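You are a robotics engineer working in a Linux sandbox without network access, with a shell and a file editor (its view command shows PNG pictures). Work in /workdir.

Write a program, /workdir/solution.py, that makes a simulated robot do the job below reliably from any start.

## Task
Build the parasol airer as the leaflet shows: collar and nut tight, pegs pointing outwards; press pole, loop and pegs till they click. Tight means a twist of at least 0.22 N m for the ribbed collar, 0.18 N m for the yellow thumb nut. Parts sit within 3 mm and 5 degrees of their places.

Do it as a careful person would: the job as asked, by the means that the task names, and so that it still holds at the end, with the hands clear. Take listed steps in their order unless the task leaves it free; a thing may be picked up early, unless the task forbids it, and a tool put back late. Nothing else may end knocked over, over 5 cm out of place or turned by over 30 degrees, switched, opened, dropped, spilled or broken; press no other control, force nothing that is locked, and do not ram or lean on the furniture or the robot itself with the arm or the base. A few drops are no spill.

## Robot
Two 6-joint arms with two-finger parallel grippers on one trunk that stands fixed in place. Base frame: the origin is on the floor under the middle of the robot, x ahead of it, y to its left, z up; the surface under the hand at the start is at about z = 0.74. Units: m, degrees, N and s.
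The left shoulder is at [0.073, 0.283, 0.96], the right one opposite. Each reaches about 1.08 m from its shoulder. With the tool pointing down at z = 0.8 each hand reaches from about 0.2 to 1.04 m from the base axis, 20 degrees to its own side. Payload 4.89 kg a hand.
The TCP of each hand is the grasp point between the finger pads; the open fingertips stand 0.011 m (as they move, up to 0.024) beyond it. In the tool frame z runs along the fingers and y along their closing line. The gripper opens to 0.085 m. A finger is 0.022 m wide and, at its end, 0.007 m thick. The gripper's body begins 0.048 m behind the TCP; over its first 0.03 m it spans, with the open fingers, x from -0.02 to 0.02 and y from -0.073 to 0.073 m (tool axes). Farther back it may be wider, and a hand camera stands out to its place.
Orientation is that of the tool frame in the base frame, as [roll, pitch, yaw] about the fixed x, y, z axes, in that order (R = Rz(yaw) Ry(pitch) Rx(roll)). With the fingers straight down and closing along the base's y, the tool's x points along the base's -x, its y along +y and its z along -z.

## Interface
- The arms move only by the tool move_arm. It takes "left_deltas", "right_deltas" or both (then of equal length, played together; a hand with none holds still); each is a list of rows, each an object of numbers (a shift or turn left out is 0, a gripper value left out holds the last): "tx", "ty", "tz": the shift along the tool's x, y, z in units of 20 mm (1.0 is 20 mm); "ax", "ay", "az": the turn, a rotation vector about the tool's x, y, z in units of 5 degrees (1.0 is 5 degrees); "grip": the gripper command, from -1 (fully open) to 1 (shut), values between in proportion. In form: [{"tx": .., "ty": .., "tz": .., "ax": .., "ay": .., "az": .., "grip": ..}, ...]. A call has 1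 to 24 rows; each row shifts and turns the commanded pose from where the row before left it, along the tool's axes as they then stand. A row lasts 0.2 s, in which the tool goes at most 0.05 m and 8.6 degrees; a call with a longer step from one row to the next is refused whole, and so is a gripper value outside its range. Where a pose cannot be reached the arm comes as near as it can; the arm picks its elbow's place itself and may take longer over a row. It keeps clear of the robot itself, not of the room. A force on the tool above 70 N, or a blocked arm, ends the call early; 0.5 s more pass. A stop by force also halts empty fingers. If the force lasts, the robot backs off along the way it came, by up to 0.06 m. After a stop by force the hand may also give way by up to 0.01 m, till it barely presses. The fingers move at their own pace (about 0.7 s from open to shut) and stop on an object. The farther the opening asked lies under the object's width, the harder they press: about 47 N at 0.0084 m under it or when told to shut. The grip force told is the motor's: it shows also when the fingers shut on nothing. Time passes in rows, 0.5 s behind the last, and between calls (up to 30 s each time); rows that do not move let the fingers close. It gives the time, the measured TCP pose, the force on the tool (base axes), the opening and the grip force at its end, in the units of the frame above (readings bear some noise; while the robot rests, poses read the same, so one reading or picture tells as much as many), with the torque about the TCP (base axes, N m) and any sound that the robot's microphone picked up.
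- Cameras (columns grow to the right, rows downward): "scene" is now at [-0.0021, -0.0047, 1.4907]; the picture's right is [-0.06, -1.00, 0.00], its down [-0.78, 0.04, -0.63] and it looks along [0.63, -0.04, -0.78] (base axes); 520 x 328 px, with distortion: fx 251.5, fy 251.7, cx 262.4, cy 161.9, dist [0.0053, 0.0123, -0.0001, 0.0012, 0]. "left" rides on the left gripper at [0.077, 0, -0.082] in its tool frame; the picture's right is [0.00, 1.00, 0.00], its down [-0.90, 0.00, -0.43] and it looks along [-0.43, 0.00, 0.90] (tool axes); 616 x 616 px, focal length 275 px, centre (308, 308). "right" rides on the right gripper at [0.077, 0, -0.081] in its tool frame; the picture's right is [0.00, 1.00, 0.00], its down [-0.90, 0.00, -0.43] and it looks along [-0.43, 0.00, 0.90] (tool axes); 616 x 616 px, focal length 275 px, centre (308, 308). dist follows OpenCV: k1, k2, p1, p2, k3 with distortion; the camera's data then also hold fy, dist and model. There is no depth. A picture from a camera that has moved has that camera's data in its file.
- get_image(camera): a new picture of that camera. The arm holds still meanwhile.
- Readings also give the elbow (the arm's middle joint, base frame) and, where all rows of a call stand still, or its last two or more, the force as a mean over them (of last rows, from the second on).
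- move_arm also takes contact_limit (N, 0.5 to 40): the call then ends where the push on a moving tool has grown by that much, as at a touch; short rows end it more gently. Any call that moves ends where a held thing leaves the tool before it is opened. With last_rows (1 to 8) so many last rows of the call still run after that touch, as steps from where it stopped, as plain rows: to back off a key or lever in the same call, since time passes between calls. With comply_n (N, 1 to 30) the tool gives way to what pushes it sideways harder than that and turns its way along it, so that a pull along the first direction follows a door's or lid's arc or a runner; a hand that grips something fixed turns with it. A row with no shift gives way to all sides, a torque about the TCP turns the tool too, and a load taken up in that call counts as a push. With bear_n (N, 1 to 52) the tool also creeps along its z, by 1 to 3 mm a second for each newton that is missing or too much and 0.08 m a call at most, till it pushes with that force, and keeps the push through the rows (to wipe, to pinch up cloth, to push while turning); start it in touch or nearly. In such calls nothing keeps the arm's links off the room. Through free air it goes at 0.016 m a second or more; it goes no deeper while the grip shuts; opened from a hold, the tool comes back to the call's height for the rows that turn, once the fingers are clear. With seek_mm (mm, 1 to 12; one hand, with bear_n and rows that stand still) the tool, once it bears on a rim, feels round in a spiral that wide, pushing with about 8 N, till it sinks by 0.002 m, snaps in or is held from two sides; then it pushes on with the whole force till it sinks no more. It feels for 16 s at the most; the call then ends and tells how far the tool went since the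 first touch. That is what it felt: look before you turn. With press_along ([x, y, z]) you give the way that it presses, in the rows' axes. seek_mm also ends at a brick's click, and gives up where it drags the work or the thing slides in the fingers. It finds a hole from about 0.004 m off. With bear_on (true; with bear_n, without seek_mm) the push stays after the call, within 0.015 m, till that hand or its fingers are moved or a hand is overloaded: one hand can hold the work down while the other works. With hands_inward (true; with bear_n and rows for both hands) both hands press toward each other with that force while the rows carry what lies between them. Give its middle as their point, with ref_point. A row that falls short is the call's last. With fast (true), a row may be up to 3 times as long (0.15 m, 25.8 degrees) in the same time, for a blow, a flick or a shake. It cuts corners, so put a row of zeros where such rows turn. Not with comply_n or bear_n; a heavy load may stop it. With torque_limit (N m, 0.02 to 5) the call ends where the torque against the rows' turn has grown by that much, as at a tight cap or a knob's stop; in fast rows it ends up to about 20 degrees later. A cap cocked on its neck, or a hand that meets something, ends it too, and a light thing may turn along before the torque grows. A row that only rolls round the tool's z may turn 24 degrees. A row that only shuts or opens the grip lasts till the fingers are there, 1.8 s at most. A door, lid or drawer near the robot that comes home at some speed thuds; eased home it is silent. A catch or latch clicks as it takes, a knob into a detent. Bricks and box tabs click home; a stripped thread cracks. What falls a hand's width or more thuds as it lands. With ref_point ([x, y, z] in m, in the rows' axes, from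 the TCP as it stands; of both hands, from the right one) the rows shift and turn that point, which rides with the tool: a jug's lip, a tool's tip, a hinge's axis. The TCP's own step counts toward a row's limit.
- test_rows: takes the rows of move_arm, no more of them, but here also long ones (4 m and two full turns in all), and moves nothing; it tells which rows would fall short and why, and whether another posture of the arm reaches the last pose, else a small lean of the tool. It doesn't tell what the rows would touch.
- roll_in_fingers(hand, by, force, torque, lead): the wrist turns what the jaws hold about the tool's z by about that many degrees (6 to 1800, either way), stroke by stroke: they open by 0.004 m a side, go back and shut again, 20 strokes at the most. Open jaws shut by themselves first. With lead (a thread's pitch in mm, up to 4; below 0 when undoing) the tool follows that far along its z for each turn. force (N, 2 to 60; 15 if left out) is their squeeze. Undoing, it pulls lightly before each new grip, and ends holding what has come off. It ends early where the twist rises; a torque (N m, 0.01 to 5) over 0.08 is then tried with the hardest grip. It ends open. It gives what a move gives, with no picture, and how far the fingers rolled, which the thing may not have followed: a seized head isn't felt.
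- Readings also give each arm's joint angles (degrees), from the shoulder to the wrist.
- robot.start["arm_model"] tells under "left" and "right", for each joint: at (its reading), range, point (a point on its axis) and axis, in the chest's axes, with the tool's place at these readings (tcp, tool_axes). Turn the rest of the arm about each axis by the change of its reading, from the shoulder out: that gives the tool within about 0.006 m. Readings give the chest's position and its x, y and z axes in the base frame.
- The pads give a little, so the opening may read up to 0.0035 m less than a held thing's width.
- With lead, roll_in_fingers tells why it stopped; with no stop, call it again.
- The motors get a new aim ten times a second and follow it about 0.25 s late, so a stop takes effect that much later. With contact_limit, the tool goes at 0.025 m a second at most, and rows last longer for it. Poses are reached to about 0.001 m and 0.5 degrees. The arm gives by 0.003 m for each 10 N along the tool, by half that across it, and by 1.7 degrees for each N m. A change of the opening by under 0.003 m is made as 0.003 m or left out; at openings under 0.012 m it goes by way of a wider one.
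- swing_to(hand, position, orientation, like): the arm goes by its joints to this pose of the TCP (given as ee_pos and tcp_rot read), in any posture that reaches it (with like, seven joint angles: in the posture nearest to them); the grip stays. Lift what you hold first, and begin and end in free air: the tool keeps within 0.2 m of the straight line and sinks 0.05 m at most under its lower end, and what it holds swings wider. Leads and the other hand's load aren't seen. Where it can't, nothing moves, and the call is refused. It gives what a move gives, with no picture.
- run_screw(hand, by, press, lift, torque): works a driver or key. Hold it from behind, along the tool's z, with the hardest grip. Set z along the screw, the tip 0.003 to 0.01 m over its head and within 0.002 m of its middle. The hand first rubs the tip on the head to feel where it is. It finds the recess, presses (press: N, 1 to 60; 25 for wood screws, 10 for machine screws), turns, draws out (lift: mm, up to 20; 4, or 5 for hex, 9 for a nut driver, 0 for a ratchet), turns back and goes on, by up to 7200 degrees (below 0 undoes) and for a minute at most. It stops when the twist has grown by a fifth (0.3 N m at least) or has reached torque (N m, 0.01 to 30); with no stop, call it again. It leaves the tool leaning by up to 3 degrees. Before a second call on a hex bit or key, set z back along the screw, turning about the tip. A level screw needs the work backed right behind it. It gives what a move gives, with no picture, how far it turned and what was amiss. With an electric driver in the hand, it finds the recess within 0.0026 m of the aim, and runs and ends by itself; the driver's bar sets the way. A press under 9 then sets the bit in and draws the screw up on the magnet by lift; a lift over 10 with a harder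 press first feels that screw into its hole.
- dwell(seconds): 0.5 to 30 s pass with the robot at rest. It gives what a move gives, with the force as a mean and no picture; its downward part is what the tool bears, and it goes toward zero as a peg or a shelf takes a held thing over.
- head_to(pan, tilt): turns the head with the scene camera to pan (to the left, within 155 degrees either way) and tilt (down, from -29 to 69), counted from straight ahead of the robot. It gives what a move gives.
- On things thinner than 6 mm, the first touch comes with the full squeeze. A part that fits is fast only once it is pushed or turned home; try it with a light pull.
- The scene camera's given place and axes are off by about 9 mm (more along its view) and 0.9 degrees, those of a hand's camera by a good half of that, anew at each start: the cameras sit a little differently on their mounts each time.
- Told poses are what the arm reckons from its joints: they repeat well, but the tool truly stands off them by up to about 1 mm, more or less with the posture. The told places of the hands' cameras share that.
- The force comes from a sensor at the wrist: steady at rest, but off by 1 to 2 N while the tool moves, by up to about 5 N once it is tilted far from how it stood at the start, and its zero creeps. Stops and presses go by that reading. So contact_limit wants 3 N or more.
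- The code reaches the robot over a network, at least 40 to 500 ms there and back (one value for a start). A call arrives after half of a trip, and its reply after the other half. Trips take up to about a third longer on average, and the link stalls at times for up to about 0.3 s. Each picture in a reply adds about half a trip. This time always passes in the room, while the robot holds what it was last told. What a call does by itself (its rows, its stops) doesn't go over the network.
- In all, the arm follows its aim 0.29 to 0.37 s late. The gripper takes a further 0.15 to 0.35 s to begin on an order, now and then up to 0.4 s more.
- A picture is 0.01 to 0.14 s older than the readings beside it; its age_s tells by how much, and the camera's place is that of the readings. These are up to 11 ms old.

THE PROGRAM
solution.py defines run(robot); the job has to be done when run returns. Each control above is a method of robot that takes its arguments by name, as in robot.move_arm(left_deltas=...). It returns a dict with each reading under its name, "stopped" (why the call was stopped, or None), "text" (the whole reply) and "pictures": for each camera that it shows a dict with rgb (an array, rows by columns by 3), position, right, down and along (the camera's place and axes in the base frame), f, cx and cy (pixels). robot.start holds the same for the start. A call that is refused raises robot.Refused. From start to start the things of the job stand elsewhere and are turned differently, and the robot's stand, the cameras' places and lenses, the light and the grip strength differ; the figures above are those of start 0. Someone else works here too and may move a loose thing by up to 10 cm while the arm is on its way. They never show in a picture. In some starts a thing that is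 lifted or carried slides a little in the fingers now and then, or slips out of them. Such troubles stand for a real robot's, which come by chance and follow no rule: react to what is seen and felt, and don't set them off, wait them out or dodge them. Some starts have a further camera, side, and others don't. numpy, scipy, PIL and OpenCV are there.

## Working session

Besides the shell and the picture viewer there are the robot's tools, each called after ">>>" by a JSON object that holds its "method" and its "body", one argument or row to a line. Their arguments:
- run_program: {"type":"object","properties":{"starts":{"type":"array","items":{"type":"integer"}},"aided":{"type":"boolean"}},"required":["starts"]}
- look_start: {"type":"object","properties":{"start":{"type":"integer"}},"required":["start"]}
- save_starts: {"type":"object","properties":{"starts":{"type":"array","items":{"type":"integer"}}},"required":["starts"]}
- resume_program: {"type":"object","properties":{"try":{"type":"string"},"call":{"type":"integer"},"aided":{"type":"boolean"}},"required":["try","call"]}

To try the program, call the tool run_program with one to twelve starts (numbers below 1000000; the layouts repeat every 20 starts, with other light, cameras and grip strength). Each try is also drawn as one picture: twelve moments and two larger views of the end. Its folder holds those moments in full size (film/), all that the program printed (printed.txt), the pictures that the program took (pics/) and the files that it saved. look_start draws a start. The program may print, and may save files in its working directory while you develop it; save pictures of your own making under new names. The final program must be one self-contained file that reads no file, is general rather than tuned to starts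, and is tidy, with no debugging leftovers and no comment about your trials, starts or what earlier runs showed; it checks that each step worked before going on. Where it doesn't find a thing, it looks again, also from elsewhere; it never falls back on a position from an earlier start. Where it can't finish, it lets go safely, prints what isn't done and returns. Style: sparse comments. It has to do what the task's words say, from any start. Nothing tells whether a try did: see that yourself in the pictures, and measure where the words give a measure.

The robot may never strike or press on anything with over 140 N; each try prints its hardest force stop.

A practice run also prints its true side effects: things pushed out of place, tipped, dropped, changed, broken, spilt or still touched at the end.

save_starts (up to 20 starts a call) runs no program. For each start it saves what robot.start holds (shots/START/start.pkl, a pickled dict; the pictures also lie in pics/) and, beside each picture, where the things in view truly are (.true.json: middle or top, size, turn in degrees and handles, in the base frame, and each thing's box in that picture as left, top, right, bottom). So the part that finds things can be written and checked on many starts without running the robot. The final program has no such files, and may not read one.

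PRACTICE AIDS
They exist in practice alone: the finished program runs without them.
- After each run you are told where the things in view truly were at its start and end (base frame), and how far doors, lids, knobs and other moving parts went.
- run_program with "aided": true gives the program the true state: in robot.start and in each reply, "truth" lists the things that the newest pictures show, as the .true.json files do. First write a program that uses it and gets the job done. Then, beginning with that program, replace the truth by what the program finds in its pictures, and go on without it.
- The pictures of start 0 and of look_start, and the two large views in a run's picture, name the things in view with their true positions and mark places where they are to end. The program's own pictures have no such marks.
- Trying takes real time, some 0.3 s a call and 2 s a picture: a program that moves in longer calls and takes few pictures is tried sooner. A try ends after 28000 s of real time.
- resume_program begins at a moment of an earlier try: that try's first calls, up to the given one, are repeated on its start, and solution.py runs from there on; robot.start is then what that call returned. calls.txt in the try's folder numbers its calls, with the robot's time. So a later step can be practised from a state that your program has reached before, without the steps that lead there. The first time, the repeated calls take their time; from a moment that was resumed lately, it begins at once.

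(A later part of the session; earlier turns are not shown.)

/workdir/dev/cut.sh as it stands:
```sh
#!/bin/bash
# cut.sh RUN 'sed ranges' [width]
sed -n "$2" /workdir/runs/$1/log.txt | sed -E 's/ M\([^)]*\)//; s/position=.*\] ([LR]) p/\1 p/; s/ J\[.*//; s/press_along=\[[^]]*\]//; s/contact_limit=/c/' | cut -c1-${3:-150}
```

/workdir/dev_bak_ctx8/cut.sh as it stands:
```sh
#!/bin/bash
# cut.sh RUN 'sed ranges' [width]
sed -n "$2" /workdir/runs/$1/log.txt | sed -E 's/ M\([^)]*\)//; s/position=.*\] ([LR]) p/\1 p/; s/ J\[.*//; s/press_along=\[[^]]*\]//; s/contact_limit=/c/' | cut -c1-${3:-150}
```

>>> {"method": "run_program", "body": {
  "starts": [46,47,48,51,54,55,56,58]
}}

```text
start 46: the program ran to its end; ended at 1417 s after 664 calls; force stops 0; side effects: none; picture: runs/029_start46/film.png
truly, at the start (base frame, m): drip dish middle [0.67, -0.335, 0.758], turned -90.0 degrees; dish gasket middle [0.535, -0.385, 0.761], turned -90.0 degrees; slotted hub middle [0.717, -0.208, 0.76], turned -8.0 degrees; airer arm middle [0.675, 0.322, 0.77], turned 0.0 degrees; airer arm middle [0.721, 0.292, 0.769], turned 179.0 degrees; airer arm middle [0.675, 0.248, 0.77], turned 0.0 degrees; airer arm middle [0.565, 0.118, 0.755], turned 86.0 degrees; airer arm middle [0.675, 0.174, 0.77], turned 0.0 degrees; airer arm middle [0.675, 0.137, 0.77], turned 0.0 degrees; clamp disc middle [0.467, -0.29, 0.761], turned -90.0 degrees; ribbed collar middle [0.54, -0.295, 0.757], turned -90.0 degrees; six-sided pole middle [0.47, -0.043, 0.769], turned 99.0 degrees; clip-on peg middle [0.442, 0.338, 0.755], turned 50.0 degrees; clip-on peg middle [0.505, 0.303, 0.756], turned 49.0 degrees; clip-on peg middle [0.439, 0.181, 0.756], turned -12.0 degrees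; clip-on peg middle [0.586, 0.312, 0.756], turned -170.0 degrees
truly, at the end (base frame, m): drip dish middle [0.63, -0.036, 0.776], turned -95.0 degrees; dish gasket middle [0.631, -0.037, 0.772], turned -81.0 degrees; slotted hub middle [0.63, -0.037, 0.914], turned -37.0 degrees; airer arm middle [0.643, 0.036, 0.927], turned 79.0 degrees; airer arm middle [0.572, 0.01, 0.927], turned 140.0 degrees; airer arm middle [0.621, -0.111, 0.927], turned -97.0 degrees; airer arm middle [0.688, -0.085, 0.927], turned -41.0 degrees; airer arm middle [0.7, -0.011, 0.927], turned 19.0 degrees; airer arm middle [0.561, -0.066, 0.927], turned -157.0 degrees; clamp disc middle [0.63, -0.037, 0.941], turned -112.0 degrees; ribbed collar middle [0.631, -0.037, 0.783], turned -104.0 degrees; six-sided pole middle [0.631, -0.037, 0.87], turned -36.0 degrees; clip-on peg middle [0.732, -0.129, 0.911], turned -41.0 degrees; clip-on peg middle [0.502, -0.086, 0.911], turned -157.0 degrees; clip-on peg middle [0.761, 0.005, 0.911], turned 20.0 degrees; clip-on peg middle [0.526, 0.053, 0.911], turned 141.0 degrees
Hitch: the gasket is not held as it was

start 47: the program ran to its end; ended at 1935 s after 855 calls; force stops 0; side effects: none; picture: runs/029_start47/film.png
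truly, at the start (base frame, m): drip dish middle [0.824, -0.255, 0.758], turned 9.0 degrees; dish gasket middle [0.635, -0.285, 0.761], turned -90.0 degrees; slotted hub middle [0.665, -0.191, 0.76], turned 176.0 degrees; airer arm middle [0.775, 0.422, 0.77], turned 0.0 degrees; airer arm middle [0.775, 0.385, 0.77], turned 0.0 degrees; airer arm middle [0.775, 0.348, 0.77], turned 0.0 degrees; airer arm middle [0.775, 0.311, 0.77], turned 0.0 degrees; airer arm middle [0.588, 0.287, 0.755], turned 92.0 degrees; airer arm middle [0.783, 0.236, 0.755], turned -80.0 degrees; clamp disc middle [0.567, -0.19, 0.761], turned -90.0 degrees; ribbed collar middle [0.67, -0.103, 0.757], turned -171.0 degrees; six-sided pole middle [0.57, 0.057, 0.769], turned 98.0 degrees; clip-on peg middle [0.627, 0.424, 0.795], turned -180.0 degrees; clip-on peg middle [0.627, 0.386, 0.795], turned -180.0 degrees; clip-on peg middle [0.677, 0.355, 0.756], turned -12.0 degrees; clip-on peg middle [0.668, 0.404, 0.756], turned -5.0 degrees
truly, at the end (base frame, m): drip dish middle [0.732, 0.055, 0.776], turned 5.0 degrees; dish gasket middle [0.733, 0.056, 0.772], turned -96.0 degrees; slotted hub middle [0.732, 0.055, 0.914], turned 143.0 degrees; airer arm middle [0.791, 0.01, 0.927], turned -37.0 degrees; airer arm middle [0.72, -0.019, 0.927], turned -99.0 degrees; airer arm middle [0.802, 0.081, 0.927], turned 20.0 degrees; airer arm middle [0.662, 0.031, 0.927], turned -162.0 degrees; airer arm middle [0.677, 0.105, 0.927], turned 136.0 degrees; airer arm middle [0.746, 0.129, 0.927], turned 78.0 degrees; clamp disc middle [0.731, 0.056, 0.941], turned -118.0 degrees; ribbed collar middle [0.732, 0.056, 0.783], turned 145.0 degrees; six-sided pole middle [0.732, 0.056, 0.87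], turned 25.0 degrees; clip-on peg middle [0.706, -0.079, 0.911], turned -100.0 degrees; clip-on peg middle [0.601, 0.016, 0.911], turned -163.0 degrees; clip-on peg middle [0.839, -0.031, 0.911], turned -37.0 degrees; clip-on peg middle [0.634, 0.151, 0.911], turned 137.0 degrees
Hitch: the arm is not where it was

start 48: the program ran to its end; ended at 675 s after 343 calls; force stops 0; side effects: none; picture: runs/029_start48/film.png
truly, at the start (base frame, m): drip dish middle [0.77, -0.285, 0.758], turned -90.0 degrees; dish gasket middle [0.635, -0.335, 0.761], turned -90.0 degrees; slotted hub middle [0.616, -0.149, 0.76], turned 20.0 degrees; airer arm middle [0.775, 0.372, 0.77], turned 0.0 degrees; airer arm middle [0.775, 0.335, 0.77], turned 0.0 degrees; airer arm middle [0.552, 0.281, 0.755], turned -79.0 degrees; airer arm middle [0.671, 0.365, 0.758], turned 88.0 degrees; airer arm middle [0.775, 0.224, 0.77], turned 0.0 degrees; airer arm middle [0.759, 0.107, 0.755], turned 1.0 degrees; clamp disc middle [0.567, -0.24, 0.761], turned -90.0 degrees; ribbed collar middle [0.64, -0.245, 0.757], turned -90.0 degrees; six-sided pole middle [0.57, 0.007, 0.769], turned 97.0 degrees; clip-on peg middle [0.825, 0.288, 0.761], turned 1.0 degrees; clip-on peg middle [0.602, 0.328, 0.754], turned -7.0 degrees; clip-on peg middle [0.763, 0.281, 0.756], turned -164.0 degrees; clip-on peg middle [0.688, 0.261, 0.756], turned -173.0 degrees
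truly, at the end (base frame, m): drip dish middle [0.729, 0.004, 0.776], turned -101.0 degrees; dish gasket middle [0.73, 0.004, 0.772], turned -93.0 degrees; slotted hub middle [0.729, 0.003, 0.915], turned 28.0 degrees; airer arm middle [0.726, -0.022, 0.875], turned 95.0 degrees; airer arm middle [0.552, 0.281, 0.755], turned -79.0 degrees; airer arm middle [0.775, 0.224, 0.77], turned 0.0 degrees; airer arm middle [0.793, -0.037, 0.922], turned -32.0 degrees; clamp disc middle [0.567, -0.24, 0.761], turned -90.0 degrees; ribbed collar middle [0.729, 0.003, 0.783], turned -90.0 degrees; six-sided pole middle [0.729, 0.003, 0.87], turned -34.0 degrees; clip-on peg middle [0.671, 0.183, 0.763], turned -88.0 degrees; yellow thumb nut middle [0.565, -0.325, 0.756], turned -90.0 degrees; carrying loop middle [0.686, -0.252, 0.755], turned -93.0 degrees; weighted foot middle [0.729, 0.003, 0.773], turned -94.0 degrees; airer board middle [0.695, 0.01, 0.787], turned -90.0 degrees; clip-on peg jaw middle [0.681, 0.173, 0.775], turned to -0.0 degrees (shut 0.0, open 30.0)
truly, parts that move: clip-on peg jaw turns from 0 (shut) to 30 (open) degrees: -0 at the start, -0 to -0 on the way, -0 at the end
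Hitch: no free way for the left hand
Hitch: move_arm was refused: row 1 steps farther than a row can; nothing moved
Hitch: move_arm was refused: row 1 steps farther than a row can; nothing moved
Hitch: move_arm was refused: row 1 steps farther than a row can; nothing moved
Hitch: move_arm was refused: row 1 steps farther than a row can; nothing moved
Hitch: move_arm was refused: row 1 steps farther than a row can; nothing moved
Hitch: move_arm was refused: row 1 steps farther than a row can; nothing moved
Hitch: move_arm was refused: row 1 steps farther than a row can; nothing moved
Hitch: move_arm was refused: row 1 steps farther than a row can; nothing moved
Hitch: move_arm was refused: row 1 steps farther than a row can; nothing moved
Hitch: move_arm was refused: row 1 steps farther than a row can; nothing moved
Hitch: move_arm was refused: row 1 steps farther than a row can; nothing moved
Not done: arm (4 of 6)
Not done: disc (1 of 1)
Not done: nut (1 of 1)
Not done: loop (1 of 1)
Not done: peg (6 of 6)

start 51: the program ran to its end; ended at 1602 s after 708 calls; force stops 0; side effects: none; picture: runs/029_start51/film.png
truly, at the start (base frame, m): drip dish middle [0.782, -0.306, 0.758], turned -82.0 degrees; dish gasket middle [0.635, -0.335, 0.761], turned -90.0 degrees; slotted hub middle [0.762, -0.125, 0.76], turned -99.0 degrees; airer arm middle [0.798, 0.365, 0.77], turned 69.0 degrees; airer arm middle [0.684, 0.292, 0.761], turned -99.0 degrees; airer arm middle [0.558, 0.36, 0.755], turned -82.0 degrees; airer arm middle [0.775, 0.261, 0.77], turned 0.0 degrees; airer arm middle [0.775, 0.224, 0.77], turned 0.0 degrees; airer arm middle [0.876, 0.183, 0.746], turned -96.0 degrees; clamp disc middle [0.567, -0.24, 0.761], turned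 -90.0 degrees; ribbed collar middle [0.64, -0.245, 0.757], turned -90.0 degrees; six-sided pole middle [0.57, 0.007, 0.769], turned 98.0 degrees; clip-on peg middle [0.608, 0.385, 0.756], turned -85.0 degrees; clip-on peg middle [0.684, 0.417, 0.752], turned 73.0 degrees; clip-on peg middle [0.627, 0.298, 0.795], turned -180.0 degrees; clip-on peg middle [0.627, 0.26, 0.795], turned -180.0 degrees
truly, at the end (base frame, m): drip dish middle [0.737, 0.006, 0.776], turned -90.0 degrees; dish gasket middle [0.738, 0.006, 0.772], turned -96.0 degrees; slotted hub middle [0.737, 0.005, 0.914], turned -97.0 degrees; airer arm middle [0.806, 0.035, 0.927], turned 23.0 degrees; airer arm middle [0.668, -0.022, 0.927], turned -159.0 degrees; airer arm middle [0.747, 0.079, 0.927], turned 82.0 degrees; airer arm middle [0.728, -0.068, 0.927], turned -97.0 degrees; airer arm middle [0.798, -0.039, 0.927], turned -36.0 degrees; airer arm middle [0.679, 0.052, 0.927], turned 140.0 degrees; clamp disc middle [0.737, 0.006, 0.941], turned -106.0 degrees; ribbed collar middle [0.737, 0.005, 0.783], turned -109.0 degrees; six-sided pole middle [0.737, 0.005, 0.87], turned -37.0 degrees; clip-on peg middle [0.633, 0.096, 0.912], turned 141.0 degrees; clip-on peg middle [0.865, 0.056, 0.911], turned 24.0 degrees; clip-on peg middle [0.608, -0.04, 0.911], turned -159.0 degrees; clip-on peg middle [0.716, -0.13, 0.911], turned -97.0 degrees

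start 54: the program ran to its end; ended at 1340 s after 586 calls; force stops 0; side effects: none; picture: runs/029_start54/film.png
truly, at the start (base frame, m): drip dish middle [0.757, -0.406, 0.758], turned -81.0 degrees; dish gasket middle [0.535, -0.435, 0.761], turned -90.0 degrees; slotted hub middle [0.475, -0.255, 0.76], turned -90.0 degrees; airer arm middle [0.66, 0.277, 0.754], turned 95.0 degrees; airer arm middle [0.675, 0.235, 0.77], turned 0.0 degrees; airer arm middle [0.675, 0.198, 0.77], turned 0.0 degrees; airer arm middle [0.675, 0.161, 0.77], turned 0.0 degrees; airer arm middle [0.675, 0.124, 0.77], turned 0.0 degrees; airer arm middle [0.675, 0.087, 0.77], turned 0.0 degrees; clamp disc middle [0.467, -0.34, 0.761], turned -90.0 degrees; ribbed collar middle [0.579, -0.34, 0.757], turned 52.0 degrees; six-sided pole middle [0.47, -0.093, 0.769], turned 98.0 degrees; clip-on peg middle [0.512, 0.267, 0.756], turned -115.0 degrees; clip-on peg middle [0.583, 0.215, 0.756], turned 11.0 degrees; clip-on peg middle [0.553, 0.147, 0.756], turned 32.0 degrees; clip-on peg middle [0.446, 0.206, 0.756], turned 110.0 degrees
truly, at the end (base frame, m): drip dish middle [0.634, -0.092, 0.776], turned -78.0 degrees; dish gasket middle [0.633, -0.092, 0.772], turned -91.0 degrees; slotted hub middle [0.634, -0.091, 0.914], turned -92.0 degrees; airer arm middle [0.57, -0.053, 0.927], turned 149.0 degrees; airer arm middle [0.635, -0.017, 0.927], turned 89.0 degrees; airer arm middle [0.699, -0.127, 0.927], turned -27.0 degrees; airer arm middle [0.634, -0.166, 0.927], turned -89.0 degrees; airer arm middle [0.698, -0.055, 0.927], turned 30.0 degrees; airer arm middle [0.57, -0.13, 0.927], turned -148.0 degrees; clamp disc middle [0.634,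 -0.092, 0.941], turned -110.0 degrees; ribbed collar middle [0.634, -0.092, 0.783], turned 52.0 degrees; six-sided pole middle [0.634, -0.092, 0.87], turned -31.0 degrees; clip-on peg middle [0.512, 0.268, 0.756], turned -115.0 degrees; clip-on peg middle [0.583, 0.215, 0.756], turned 11.0 degrees; clip-on peg middle [0.553, 0.147, 0.756], turned 32.0 degrees; clip-on peg middle [0.445, 0.206, 0.755], turned 109.0 degrees
Hitch: the fingers did not close on the loop
Hitch: the fingers did not close on the loop
Hitch: the fingers did not close on the loop
Hitch: the left hand did not arrive
Hitch: the left hand did not arrive
Hitch: the left hand did not arrive
Hitch: the left hand did not arrive
Hitch: the left hand did not arrive
Hitch: the left hand did not arrive
Hitch: the left hand did not arrive
Hitch: the left hand did not arrive
Hitch: the left hand did not arrive
Hitch: the left hand did not arrive
Hitch: the left hand did not arrive
Not done: loop (1 of 1)
Not done: peg (6 of 6)

start 55: the program ran to its end; ended at 1823 s after 995 calls; force stops 0; side effects: none; picture: runs/029_start55/film.png
truly, at the start (base frame, m): drip dish middle [0.62, -0.285, 0.758], turned -90.0 degrees; dish gasket middle [0.485, -0.335, 0.761], turned -90.0 degrees; slotted hub middle [0.589, -0.117, 0.76], turned -167.0 degrees; airer arm middle [0.625, 0.372, 0.77], turned 0.0 degrees; airer arm middle [0.625, 0.335, 0.77], turned 0.0 degrees; airer arm middle [0.625, 0.298, 0.77], turned 0.0 degrees; airer arm middle [0.625, 0.261, 0.77], turned 0.0 degrees; airer arm middle [0.625, 0.224, 0.77], turned 0.0 degrees; airer arm middle [0.574, 0.13, 0.755], turned -9.0 degrees; clamp disc middle [0.417, -0.24, 0.761], turned -90.0 degrees; ribbed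 collar middle [0.49, -0.245, 0.757], turned -90.0 degrees; six-sided pole middle [0.42, 0.007, 0.769], turned 98.0 degrees; clip-on peg middle [0.521, 0.226, 0.756], turned 157.0 degrees; clip-on peg middle [0.387, 0.23, 0.754], turned 140.0 degrees; clip-on peg middle [0.392, 0.303, 0.75], turned -91.0 degrees; clip-on peg middle [0.522, 0.319, 0.756], turned 161.0 degrees
truly, at the end (base frame, m): drip dish middle [0.586, 0.011, 0.776], turned -100.0 degrees; dish gasket middle [0.587, 0.011, 0.772], turned -91.0 degrees; slotted hub middle [0.586, 0.01, 0.914], turned -155.0 degrees; airer arm middle [0.653, 0.044, 0.927], turned 27.0 degrees; airer arm middle [0.581, -0.064, 0.927], turned -93.0 degrees; airer arm middle [0.524, 0.052, 0.927], turned 146.0 degrees; airer arm middle [0.519, -0.022, 0.927], turned -154.0 degrees; airer arm middle [0.592, 0.085, 0.927], turned 86.0 degrees; airer arm middle [0.649, -0.029, 0.927], turned -31.0 degrees; clamp disc middle [0.585, 0.01, 0.941], turned -140.0 degrees; ribbed collar middle [0.586, 0.01, 0.783], turned -103.0 degrees; six-sided pole middle [0.586, 0.01, 0.87], turned -31.0 degrees; clip-on peg middle [0.474, 0.091, 0.911], turned 147.0 degrees; clip-on peg middle [0.701, -0.065, 0.911], turned -32.0 degrees; clip-on peg middle [0.461, -0.046, 0.912], turned -154.0 degrees; clip-on peg middle [0.601, 0.147, 0.911], turned 85.0 degrees
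Hitch: the arm slipped in the fingers
Hitch: the arms cannot be seen
Hitch: the arms cannot be seen
Hitch: the arms cannot be seen
Hitch: the arms cannot be seen
Hitch: the arms cannot be seen
Hitch: the arms cannot be seen
Hitch: the arms cannot be seen
Hitch: the arms cannot be seen
Hitch: the arms cannot be seen
Hitch: the arms cannot be seen
Hitch: the arms cannot be seen
Hitch: the arms cannot be seen

start 56: the program ran to its end; ended at 1514 s after 660 calls; force stops 0; side effects: none; picture: runs/029_start56/film.png
truly, at the start (base frame, m): drip dish middle [0.67, -0.285, 0.758], turned -90.0 degrees; dish gasket middle [0.535, -0.335, 0.761], turned -90.0 degrees; slotted hub middle [0.475, -0.155, 0.76], turned -90.0 degrees; airer arm middle [0.697, 0.381, 0.754], turned 70.0 degrees; airer arm middle [0.581, 0.232, 0.761], turned -95.0 degrees; airer arm middle [0.675, 0.298, 0.77], turned 0.0 degrees; airer arm middle [0.675, 0.261, 0.77], turned 0.0 degrees; airer arm middle [0.425, 0.183, 0.753], turned 81.0 degrees; airer arm middle [0.642, 0.169, 0.755], turned 15.0 degrees; clamp disc middle [0.467, -0.24, 0.761], turned -90.0 degrees; ribbed collar middle [0.54, -0.245, 0.757], turned -90.0 degrees; six-sided pole middle [0.47, 0.007, 0.769], turned 96.0 degrees; clip-on peg middle [0.581, 0.38, 0.756], turned -8.0 degrees; clip-on peg middle [0.527, 0.336, 0.795], turned -180.0 degrees; clip-on peg middle [0.469, 0.342, 0.756], turned 177.0 degrees; clip-on peg middle [0.482, 0.299, 0.756], turned 22.0 degrees
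truly, at the end (base frame, m): drip dish middle [0.637, 0.007, 0.776], turned -82.0 degrees; dish gasket middle [0.638, 0.009, 0.772], turned -89.0 degrees; slotted hub middle [0.637, 0.008, 0.914], turned -90.0 degrees; airer arm middle [0.574, 0.047, 0.927], turned 148.0 degrees; airer arm middle [0.636, -0.067, 0.927], turned -92.0 degrees; airer arm middle [0.703, 0.044, 0.927], turned 29.0 degrees; airer arm middle [0.572, -0.028, 0.927], turned -152.0 degrees; airer arm middle [0.64, 0.082, 0.927], turned 88.0 degrees; airer arm middle [0.703, -0.028, 0.927], turned -28.0 degrees; clamp disc middle [0.637, 0.009, 0.941], turned -104.0 degrees; ribbed collar middle [0.638, 0.008, 0.783], turned -103.0 degrees; six-sided pole middle [0.638, 0.008, 0.87], turned -30.0 degrees; clip-on peg middle [0.514, -0.054, 0.911], turned -151.0 degrees; clip-on peg middle [0.756, -0.062, 0.911], turned -29.0 degrees; clip-on peg middle [0.646, 0.145, 0.911], turned 89.0 degrees; clip-on peg middle [0.523, 0.084, 0.911], turned 149.0 degrees

start 58: the program ran to its end; ended at 1946 s after 1055 calls; force stops 0; side effects: none; picture: runs/029_start58/film.png
truly, at the start (base frame, m): drip dish middle [0.768, -0.301, 0.758], turned 75.0 degrees; dish gasket middle [0.535, -0.335, 0.761], turned -90.0 degrees; slotted hub middle [0.564, -0.121, 0.76], turned -45.0 degrees; airer arm middle [0.554, 0.379, 0.755], turned -85.0 degrees; airer arm middle [0.675, 0.335, 0.77], turned 0.0 degrees; airer arm middle [0.675, 0.298, 0.77], turned 0.0 degrees; airer arm middle [0.675, 0.261, 0.77], turned 0.0 degrees; airer arm middle [0.675, 0.224, 0.77], turned 0.0 degrees; airer arm middle [0.675, 0.187, 0.77], turned 0.0 degrees; clamp disc middle [0.467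, -0.24, 0.761], turned -90.0 degrees; ribbed collar middle [0.633, -0.217, 0.757], turned -178.0 degrees; six-sided pole middle [0.47, 0.007, 0.769], turned 99.0 degrees; clip-on peg middle [0.48, 0.297, 0.756], turned -52.0 degrees; clip-on peg middle [0.614, 0.388, 0.756], turned 84.0 degrees; clip-on peg middle [0.566, 0.269, 0.756], turned 133.0 degrees; clip-on peg middle [0.517, 0.294, 0.755], turned -40.0 degrees
truly, at the end (base frame, m): drip dish middle [0.636, 0.009, 0.776], turned 76.0 degrees; dish gasket middle [0.637, 0.01, 0.772], turned -91.0 degrees; slotted hub middle [0.636, 0.01, 0.914], turned -32.0 degrees; airer arm middle [0.573, 0.049, 0.927], turned 148.0 degrees; airer arm middle [0.571, -0.025, 0.927], turned -152.0 degrees; airer arm middle [0.699, -0.03, 0.927], turned -33.0 degrees; airer arm middle [0.702, 0.046, 0.927], turned 29.0 degrees; airer arm middle [0.633, -0.064, 0.927], turned -93.0 degrees; airer arm middle [0.638, 0.085, 0.927], turned 89.0 degrees; clamp disc middle [0.636, 0.009, 0.941], turned -103.0 degrees; ribbed collar middle [0.636, 0.01, 0.783], turned 177.0 degrees; six-sided pole middle [0.636, 0.01, 0.87], turned -30.0 degrees; clip-on peg middle [0.513, -0.051, 0.911], turned -152.0 degrees; clip-on peg middle [0.626, -0.127, 0.911], turned -93.0 degrees; clip-on peg middle [0.644, 0.148, 0.911], turned 88.0 degrees; clip-on peg middle [0.521, 0.086, 0.911], turned 148.0 degrees
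Hitch: the dish is not where it was
Hitch: the peg is not where it was
Hitch: no free way for the left hand
Hitch: the arms cannot be seen
Hitch: the arms cannot be seen
Hitch: the arms cannot be seen
Hitch: the arms cannot be seen
Hitch: the arms cannot be seen
Hitch: the arms cannot be seen
Hitch: the arms cannot be seen
Hitch: the arms cannot be seen
Hitch: the arms cannot be seen
Hitch: the arms cannot be seen
Hitch: the arms cannot be seen
Hitch: the arms cannot be seen
```

```bash
cd /workdir; for r in 48 54 55 58; do echo == $r; grep -n -m4 TROUBLE runs/029_start$r/log.txt | cut -c1-100; done; n=$(grep -n -m1 'TROUBLE' runs/029_start48/log.txt | cut -d: -f1); dev/cut.sh 029_start48 "$((n-32)),$((n+14))p" 200
```

```text
== 48
288:TROUBLE Trouble('no free way for the left hand') 
304:TROUBLE Trouble('move_arm was refused: row 1 steps farther than a row can; nothing moved') 
326:TROUBLE Trouble('move_arm was refused: row 1 steps farther than a row can; nothing moved') 
348:TROUBLE Trouble('move_arm was refused: row 1 steps farther than a row can; nothing moved') 
== 54
239:TROUBLE Trouble('the fingers did not close on the loop') 
259:TROUBLE Trouble('the fingers did not close on the loop') 
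670:TROUBLE Trouble('the fingers did not close on the loop') 
704:TROUBLE Trouble('the left hand did not arrive') 
== 55
267:TROUBLE Trouble('the arm slipped in the fingers') 
988:TROUBLE Trouble('the arms cannot be seen') 
1028:TROUBLE Trouble('the arms cannot be seen') 
1068:TROUBLE Trouble('the arms cannot be seen') 
== 58
89:TROUBLE Trouble('the dish is not where it was') 
872:TROUBLE Trouble('the peg is not where it was') 
952:TROUBLE Trouble('no free way for the left hand') 
1037:TROUBLE Trouble('the arms cannot be seen') 
#223 t566 swing_to L p(-5.4 -59.4 214.0) e(2.3 -1.1 -1.8) 0.5 F(0 1 0) g10.0/43 
height 15.3 (1.9 -1.4)
#224 t569 n10 bear_n=10  L p(-5.8 -60.7 212.7) e(-0.4 -1.2 -1.2) 0.6 F(-2 -1 9) g10.0/43 
#225 t570 swing_to L p(-5.7 -60.6 212.7) e(-0.3 -1.1 -1.2) 0.6 F(-0 0 0) g10.0/42 
height 14.2 (1.7 -2.4)
height 14.2 (1.7 -2.4)
#226 t572 n5  L p(-5.8 -60.4 226.3) e(-0.1 0.2 -0.2) 0.1 F(0 0 -1) g10.0/43 
#227 t573 n3  L p(-8.5 -92.3 237.3) e(-0.3 0.2 -0.1) 0.4 F(1 1 -0) g10.0/43 
#229 t575 n3  L p(-6.8 -57.7 227.6) e(0.2 -0.2 0.2) 0.3 F(0 0 -0) g10.0/43 
held arm (-5.3 -0.2 -0.4) (-0.1 -2.8 0.4) 0.46 58
goal (-0.1 0.2 0.0) (0.0 0.0 0.7) 0.63 320
#231 t578 n3  L p(-6.2 -53.3 222.8) e(-0.0 -0.5 -0.0) 0.2 F(0 -0 0) g10.0/43 
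#232 t580 n13 c7 L p(-6.7 -53.2 213.8) e(-0.5 -0.4 19.0) 0.1 F(1 -0 1) g10.0/43 row 8 (left hand): TOUCH
#233 t582 swing_to L p(-6.7 -53.2 213.8) e(-0.5 -0.4 19.0) 0.1 F(1 -0 0) g10.0/43 
height 14.0 (-0.6 -0.3)
#234 t583 n3 bear_n=10  L p(-6.9 -53.4 213.4) e(-0.2 -0.2 -0.4) 0.5 F(-0 -1 11) g10.0/43 
#235 t584 swing_to L p(-7.0 -53.4 213.4) e(-0.3 -0.2 -0.4) 0.6 F(1 0 0) g10.0/43 
height 13.9 (-0.8 -0.3)
#236 t602 n2 bear_n=10  seek_mm=4 L p(-2.8 -64.0 208.4) e(4.1 -10.6 -5.0) 0.5 F(-5 2 6) g10.0/43 the left tool went since the first touch: [0.0042, -0.0104, -0.0045]
#237 t603 swing_to L p(-3.0 -63.9 208.2) e(3.9 -10.5 -5.2) 0.4 F(-0 0 -1) g10.0/42 
height 8.7 (3.0 -10.8)
#238 t606 n10 bear_n=10  L p(-4.3 -64.7 203.8) e(-1.5 -0.7 -4.6) 0.6 F(-4 -0 12) g10.0/43 
#239 t607 swing_to L p(-4.3 -64.7 203.8) e(-1.5 -0.7 -4.6) 0.8 F(-0 0 0) g10.0/43 
height 4.8 (1.8 -11.1)
#240 t608 n7 c7 L p(-4.7 -64.9 203.6) e(-0.4 -0.2 7.6) 0.4 F(-0 0 0) g10.0/43 row 5 (left hand): TOUCH
#241 t610 swing_to L p(-4.6 -64.8 203.7) e(-0.3 -0.1 7.7) 0.4 F(-0 0 0) g10.0/43 
height 4.8 (1.5 -11.1)
#242 t611 n1  L p(-4.7 -64.8 203.6) e(0.0 0.1 0.0) 0.0 F(0 0 -0) g20.0/0 
#243 t613 n5  L p(-4.2 -75.6 252.2) e(-0.1 -0.3 -0.3) 0.0 F(0 0 -1) g19.6/0 
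after arm (-0.1 -1.9 -0.0) (0.4 -0.6 -5.5) 0.17 91
no route [array([-1.  ,  0.02]), array([0.02, 0.02])] (731.0 -66.3 1000.9) (-179.2 -12.1 89.5) (635.6 429.1 1018.4) (180.0 0.0 180.0)
#245 t616 n8 c8 L p(-5.8 -80.5 282.1) e(-2.2 3.2 -9.5) 0.4 F(-0 0 -1) g19.6/0 left hand out of reach, approached as far as the arm can: row 6 (row 6: joint 3 at its end (1 is at the shoulder); short b
TROUBLE Trouble('no free way for the left hand') 
== checkpoint 245 call 245
no route [array([-1.  ,  0.02]), array([0.02, 0.02])] (731.4 -74.7 1040.0) (-179.2 -12.1 89.5) (692.7 44.9 950.2) (180.0 18.5 133.1)
#246 t619 n9 c8 L p(-7.4 -80.7 290.7) e(-4.3 11.4 -40.0) 0.9 F(0 1 -1) g19.6/0 left hand out of reach, approached as far as the arm can: row 4 (row 4: joint 3 at its end (1 is at the shoulder); short 
no route [array([-1.  ,  0.02]), array([0.01, 0.02])] (731.9 -83.0 1079.1) (-179.2 -12.1 89.5) (758.2 42.8 952.1) (180.0 16.5 58.1)
#247 t623 n13 c8 L p(-9.8 -81.3 300.2) e(-7.2 19.2 -69.6) 1.4 F(0 0 -1) g19.6/0 left hand out of reach, approached as far as the arm can: row 8 (row 8: joint 3 at its end (1 is at the shoulder); short
no route [array([-1.  ,  0.02]), array([0.02, 0.02])] (732.4 -91.4 1118.2) (-179.2 -12.1 89.5) (658.7 -41.9 992.6) (-180.0 18.5 -146.9)
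REFUSED move_arm row 1 steps farther than a row can; nothing moved
no route [array([-1.  ,  0.02]), array([0.01, 0.02])] (732.9 -99.8 1157.3) (-179.2 -12.1 89.5) (680.7 10.0 952.1) (180.0 16.5 173.1)
REFUSED move_arm row 1 steps farther than a row can; nothing moved
no route [array([-1.  ,  0.02]), array([0.02, 0.02])] (733.4 -108.2 1196.4) (-179.2 -12.1 89.5) (724.8 53.8 902.0) (-180.0 26.5 98.1)
REFUSED move_arm row 1 steps farther than a row can; nothing moved
urgent []
plan arm (-15.2 213.5 18.7) (-0.1 -0.1 0.1) left 0.60 w10 o26 (14.8 213.6 42.0) (-179.9 0.1 -179.9) | left 1.04 w10 o20 (40.0 4.5 199.2) (-180.0 -0.0 -152.5)
no route [array([-1.  ,  0.02]), array([0.02, 0.02])] (733.5 -114.5 1226.5) (-179.3 -12.1 89.5) (750.0 222.6 840.4) (-179.9 0.1 180.0)
```

```bash
cd /workdir; sed -n '/^class Kinematics/,$p' dev/m1_geom.py; dev/cut.sh 029_start55 '960,992p' 210 | grep -v '^height'; echo; dev/cut.sh 029_start58 '935,956p' 230 | grep -v '^height'
```

```text
class Kinematics:
    """Closed-form posture of one arm, elbow up, from the lengths in the robot's arm model."""

    def __init__(self, model, chest):
        P = np.array(model['point'])
        across = np.array(model['axis'][1])
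        flat = P - np.outer(P @ across, across)
        self.shoulder = P[0] + chest
        self.offset = (P[5] - P[0]) @ across
        self.upper, self.fore = norm(flat[3] - flat[1]), norm(flat[4] - flat[3])
        self.wrist = abs((P[6] - P[5]) @ np.array(model['axis'][5]))
        self.hand = abs((np.array(model['tcp']) - P[5]) @ np.array(model['axis'][6]))

    def solve(self, T):
        """Link points, wrist roll, wrist bend and wrist pitch at tool pose T; None if out of reach."""
        z = T[:3, 2]
        w = T[:3, 3] - self.hand * z
        d = w - self.shoulder
        r = np.hypot(d[0], d[1])
        if r < abs(self.offset) + 0.05:
            return None
        h = np.arctan2(d[1], d[0]) - np.arcsin(self.offset / r)
        ahead, across = np.array([np.cos(h), np.sin(h), 0]), np.array([-np.sin(h), np.cos(h), 0])
        u = unit(cross(z, across))
        p5 = w - self.wrist * u
        a, b = (p5 - self.shoulder) @ ahead, p5[2] - self.shoulder[2]
        reach = np.hypot(a, b)
        if not 0.17 < reach < self.upper + self.fore - 0.012:
            return None
        rise = np.arctan2(b, a) + np.arccos((self.upper ** 2 + reach ** 2 - self.fore ** 2) / (2 * self.upper * reach))
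        elbow = self.shoulder + self.upper * (np.cos(rise) * ahead + np.sin(rise) * Z)
        roll = np.degrees(np.arctan2(T[:3, 1] @ -u, T[:3, 1] @ cross(u, z)))
        return dict(elbow=elbow, p4=p5 - self.offset * across, p5=p5, w=w, roll=roll, bend=angle(z, across),
                    pitch=np.degrees(np.arctan2(u[2], u @ ahead)))

    def posture(self, T):
        """As solve, but None also near the ends of the wrist's ranges."""
        q = self.solve(T)
        return q if q and abs(q['roll']) < 168 and 20 < q['bend'] < 160 and abs(q['pitch']) < 115 else None

    def between(self, A, B):
        """The straight way from A to B as a function of its share, with its length and turn; the wrist rolls within its range."""
        tip = log_rot(swing(A[:3, 2], B[:3, 2]))
        spin = heading(((rotvec(tip) @ A[:3, :3]).T @ B[:3, :3])[:, 0])
        qa, qb = self.solve(A), self.solve(B)
        if qa and qb:
            spin += 360 * np.round((qa['roll'] - qb['roll'] - spin) / 360)

        def pose(s):
            return frame(rotvec(tip * s) @ A[:3, :3] @ rotvec(Z * np.radians(spin * s)), A[:3, 3] + s * (B[:3, 3] - A[:3, 3]))
        return pose, norm(B[:3, 3] - A[:3, 3]), np.hypot(np.degrees(norm(tip)), spin)


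def eased(steps):
    """Shares of a way that is so many full steps long, with a soft start and a softer end."""
    for n in itertools.count(1):
        k = np.arange(n)
        pace = np.minimum(np.minimum(0.45 * (k + 1), 0.12 * (n - k) ** 1.6), 1)
        if pace.sum() >= steps:
            return np.cumsum(pace) / pace.sum()


def rows_along(T, poses):
    rows = []
    for P in poses:
        D = inv(T) @ P
        rows.append(dict(zip(('tx', 'ty', 'tz', 'ax', 'ay', 'az'),
                             map(float, [*D[:3, 3] / 0.02, *np.degrees(log_rot(D)) / 5]))))
        T = P
    return rows
#773 t1700 n2  L p(-107.4 72.1 215.4) e(-0.7 0.2 8.8) 0.1 F(-5 5 20) g13.2/48 
#774 t1701 n2  L p(-107.5 72.0 211.9) e(-0.8 0.1 8.3) 0.1 F(-6 6 20) g13.2/48 heard: snap
#775 t1702 swing_to L p(-107.2 72.0 213.3) e(-0.5 0.1 9.7) 0.1 F(0 0 4) g13.2/48 
#776 t1704 n1  L p(-107.1 72.0 214.0) e(0.4 0.0 2.1) 0.1 F(0 1 -0) g23.1/0 
#777 t1706 n5  L p(-107.1 72.3 263.8) e(0.1 -0.1 -0.2) 0.0 F(-0 1 -0) g23.1/0 
== checkpoint 777 call 777
no route [array([-1.  ,  0.02]), array([0.02, 0.02])] (477.6 82.7 1012.4) (179.7 -0.3 -33.6) (605.0 -20.6 1047.3) (180.0 -1.5 120.0)
#778 t1709 n8 c8 L p(-107.4 72.6 303.9) e(-0.2 -0.1 -0.1) 0.0 F(0 1 -1) g23.1/0 
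no route [array([-1.  ,  0.02]), array([0.02, 0.02])] (477.6 83.0 1052.4) (179.7 -0.3 -33.6) (601.1 42.9 1047.3) (-180.0 -1.5 -120.0)
#779 t1712 n8 c8 L p(-107.6 72.7 343.7) e(-0.3 -0.2 -0.3) 0.0 F(-0 0 -0) g23.1/0 
no route [array([-1.  ,  0.02]), array([0.02, 0.02])] (477.5 83.3 1092.4) (179.7 -0.3 -33.6) (621.4 12.3 1047.3) (180.0 -1.5 180.0)
#780 t1716 n8 c8 L p(-107.7 73.1 383.8) e(-0.4 -0.1 -0.2) 0.0 F(-0 -0 -1) g23.1/0 
no route [array([-1.  ,  0.02]), array([0.02, 0.02])] (477.5 83.6 1132.4) (179.7 -0.3 -33.6) (638.9 12.3 1040.2) (180.0 -10.5 180.0)
#781 t1719 n8 c8 L p(-107.2 73.2 423.4) e(0.2 -0.3 -0.6) 0.0 F(-1 -0 -0) g23.1/0 
no route [array([-1.  ,  0.02]), array([0.02, 0.02])] (477.4 83.9 1172.4) (179.7 -0.3 -33.6) (582.4 14.9 1052.9) (-180.0 18.5 140.0)
#782 t1722 n8 c8 L p(-107.7 73.8 463.4) e(-0.2 -0.0 -0.6) 0.0 F(-0 0 -1) g23.1/0 
no route [array([-1.  ,  0.02]), array([0.02, 0.02])] (477.3 84.1 1212.4) (179.7 -0.3 -33.6) (587.0 9.7 1053.0) (180.0 16.5 65.0)
#783 t1725 n8 c8 L p(-108.0 74.1 503.7) e(-0.5 -0.0 -0.3) 0.0 F(0 0 -0) g23.1/0 
no route [array([-1.  ,  0.02]), array([0.02, 0.02])] (477.3 84.4 1252.4) (179.7 -0.3 -33.6) (583.0 8.5 1053.0) (180.0 16.5 -65.0)
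#784 t1728 n8 c8 L p(-107.6 74.1 543.3) e(-0.0 -0.3 -0.7) 0.0 F(1 1 -1) g23.1/0 
no route [array([-1.  ,  0.02]), array([0.02, 0.02])] (477.2 84.7 1292.4) (179.7 -0.3 -33.6) (579.5 8.6 1052.9) (180.0 18.5 -140.0)
#785 t1731 n8 c8 L p(-107.6 74.8 583.4) e(0.0 0.1 -0.6) 0.0 F(0 0 -1) g23.1/0 
no route [array([-1.  ,  0.02]), array([0.02, 0.02])] (477.2 85.0 1332.4) (179.7 -0.3 -33.6) (584.0 12.3 1053.0) (180.0 16.5 180.0)
#786 t1734 n8 c8 L p(-107.9 74.6 623.3) e(-0.2 -0.4 -0.7) 0.0 F(-0 1 0) g23.1/0 
no route [array([-1.  ,  0.02]), array([0.02, 0.02])] (477.1 85.3 1372.4) (179.7 -0.3 -33.6) (581.2 31.6 1051.1) (-180.0 26.5 105.0)
#787 t1737 n8 c8 L p(-108.1 74.9 662.9) e(-0.3 -0.4 -1.1) 0.0 F(2 0 -1) g23.1/0 
no route [array([-1.  ,  0.02]), array([0.02, 0.02])] (477.0 85.6 1412.4) (179.7 -0.3 -33.6) (576.9 -10.3 1051.1) (180.0 26.5 -105.0)
#788 t1739 n8 c8 L p(-108.0 75.9 674.0) e(-0.2 0.3 -30.0) 0.2 F(1 1 -0) g23.1/0 left hand out of reach, approached as far as the arm can: row 3 (row 3: joint 3 at its end (1 is at the shoulder); short by 0.006 
TROUBLE Trouble('the arms cannot be seen') 
== checkpoint 788 call 788
no route [array([-1.  ,  0.02]), array([0.02, 0.02])] (477.0 85.9 1452.4) (179.7 -0.3 -33.6) (533.0 82.7 1006.1) (-180.0 -10.5 165.5)
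#789 t1743 n12 c8 L p(-108.4 76.6 675.4) e(-0.5 0.8 -68.6) 0.4 F(0 1 -1) g23.1/0 left hand out of reach, approached as far as the arm can: row 6 (row 6: joint 3 at its end (1 is at the shoulder); short by 0.007
no route [array([-1.  ,  0.02]), array([0.01, 0.02])] (476.9 86.2 1492.4) (179.7 -0.3 -33.6) (455.7 140.6 953.9) (-180.0 18.5 125.5)

#766 t1675 n2  R p(3.8 131.5 219.5) e(0.1 0.5 6.5) 0.3 F(1 -0 11) g13.3/43 
#767 t1677 n2  R p(4.2 131.5 218.5) e(0.5 0.5 8.5) 0.4 F(-1 1 15) g13.3/42 
#768 t1678 n2  R p(4.3 131.4 218.0) e(0.6 0.4 11.0) 0.6 F(0 1 18) g13.3/43 
#769 t1679 n2  R p(4.2 131.5 213.7) e(0.5 0.5 9.7) 0.5 F(1 1 17) g13.3/42 heard: snap
#770 t1680 swing_to R p(4.2 131.5 214.9) e(0.5 0.5 10.9) 0.5 F(-0 -1 3) g13.3/43 
#771 t1682 n1  R p(4.1 131.1 213.9) e(-0.1 -0.4 0.2) 0.0 F(-0 -0 0) g23.8/0 
#772 t1683 n5  R p(3.9 131.2 264.0) e(0.1 -0.3 0.1) 0.0 F(0 0 -0) g23.8/0 
== checkpoint 772 call 772
urgent []
plan peg (-136.0 260.2 15.9) (80.7 -0.8 -28.3) left 0.97 w12 o28 (-144.4 261.1 33.1) (-170.1 19.7 154.9) | left -1.17 w12 o28 (1.5 -295.1 35.2) (-169.9 18.9 -116.7)
#773 t1688 n14  R p(-101.1 -420.0 269.6) e(-0.7 -0.1 -0.4) 0.2 F(0 -0 -0) g23.8/0 
#774 t1690 n6  L p(-155.3 275.3 79.6) e(0.2 -0.8 0.1) 0.4 F(-1 -0 0) g26.9/0 
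pre peg (-0.5 0.3 -0.1) (0.3 0.4 -0.4) 0.62 183
#776 t1694 n12 c10 L p(-144.0 261.3 32.9) e(0.8 -0.4 -0.2) 0.3 F(-2 -0 0) g26.9/0 
#777 t1696 n1  L p(-144.1 261.3 32.8) e(0.7 -0.4 -0.3) 0.2 F(-1 -0 0) g12.1/42 
#778 t1703 n24 c12 L p(-209.3 214.5 101.3) e(0.6 -0.5 -0.8) 0.4 F(0 -0 -0) g12.1/43 
no route [array([0.02, 0.02]), array([-0.03,  0.02])] (424.7 225.1 850.9) (-170.7 3.9 163.5) (635.9 -285.0 815.9) (-169.9 18.9 -116.7)
TROUBLE Trouble('no free way for the left hand') 
== checkpoint 778 call 778
#779 t1705 n4  R p(-100.6 -519.9 269.7) e(-0.2 -0.0 -0.3) 0.2 F(0 0 -0) g23.8/0 
#780 t1711 n24  L p(-29.4 -266.6 198.7) e(-1.1 -0.8 -1.3) 0.1 F(-1 2 -1) g12.1/43 
#781 t1713 n5  L p(-38.5 -295.5 66.1) e(0.2 -0.5 -1.0) 0.3 F(-1 2 -0) g12.1/43 
```

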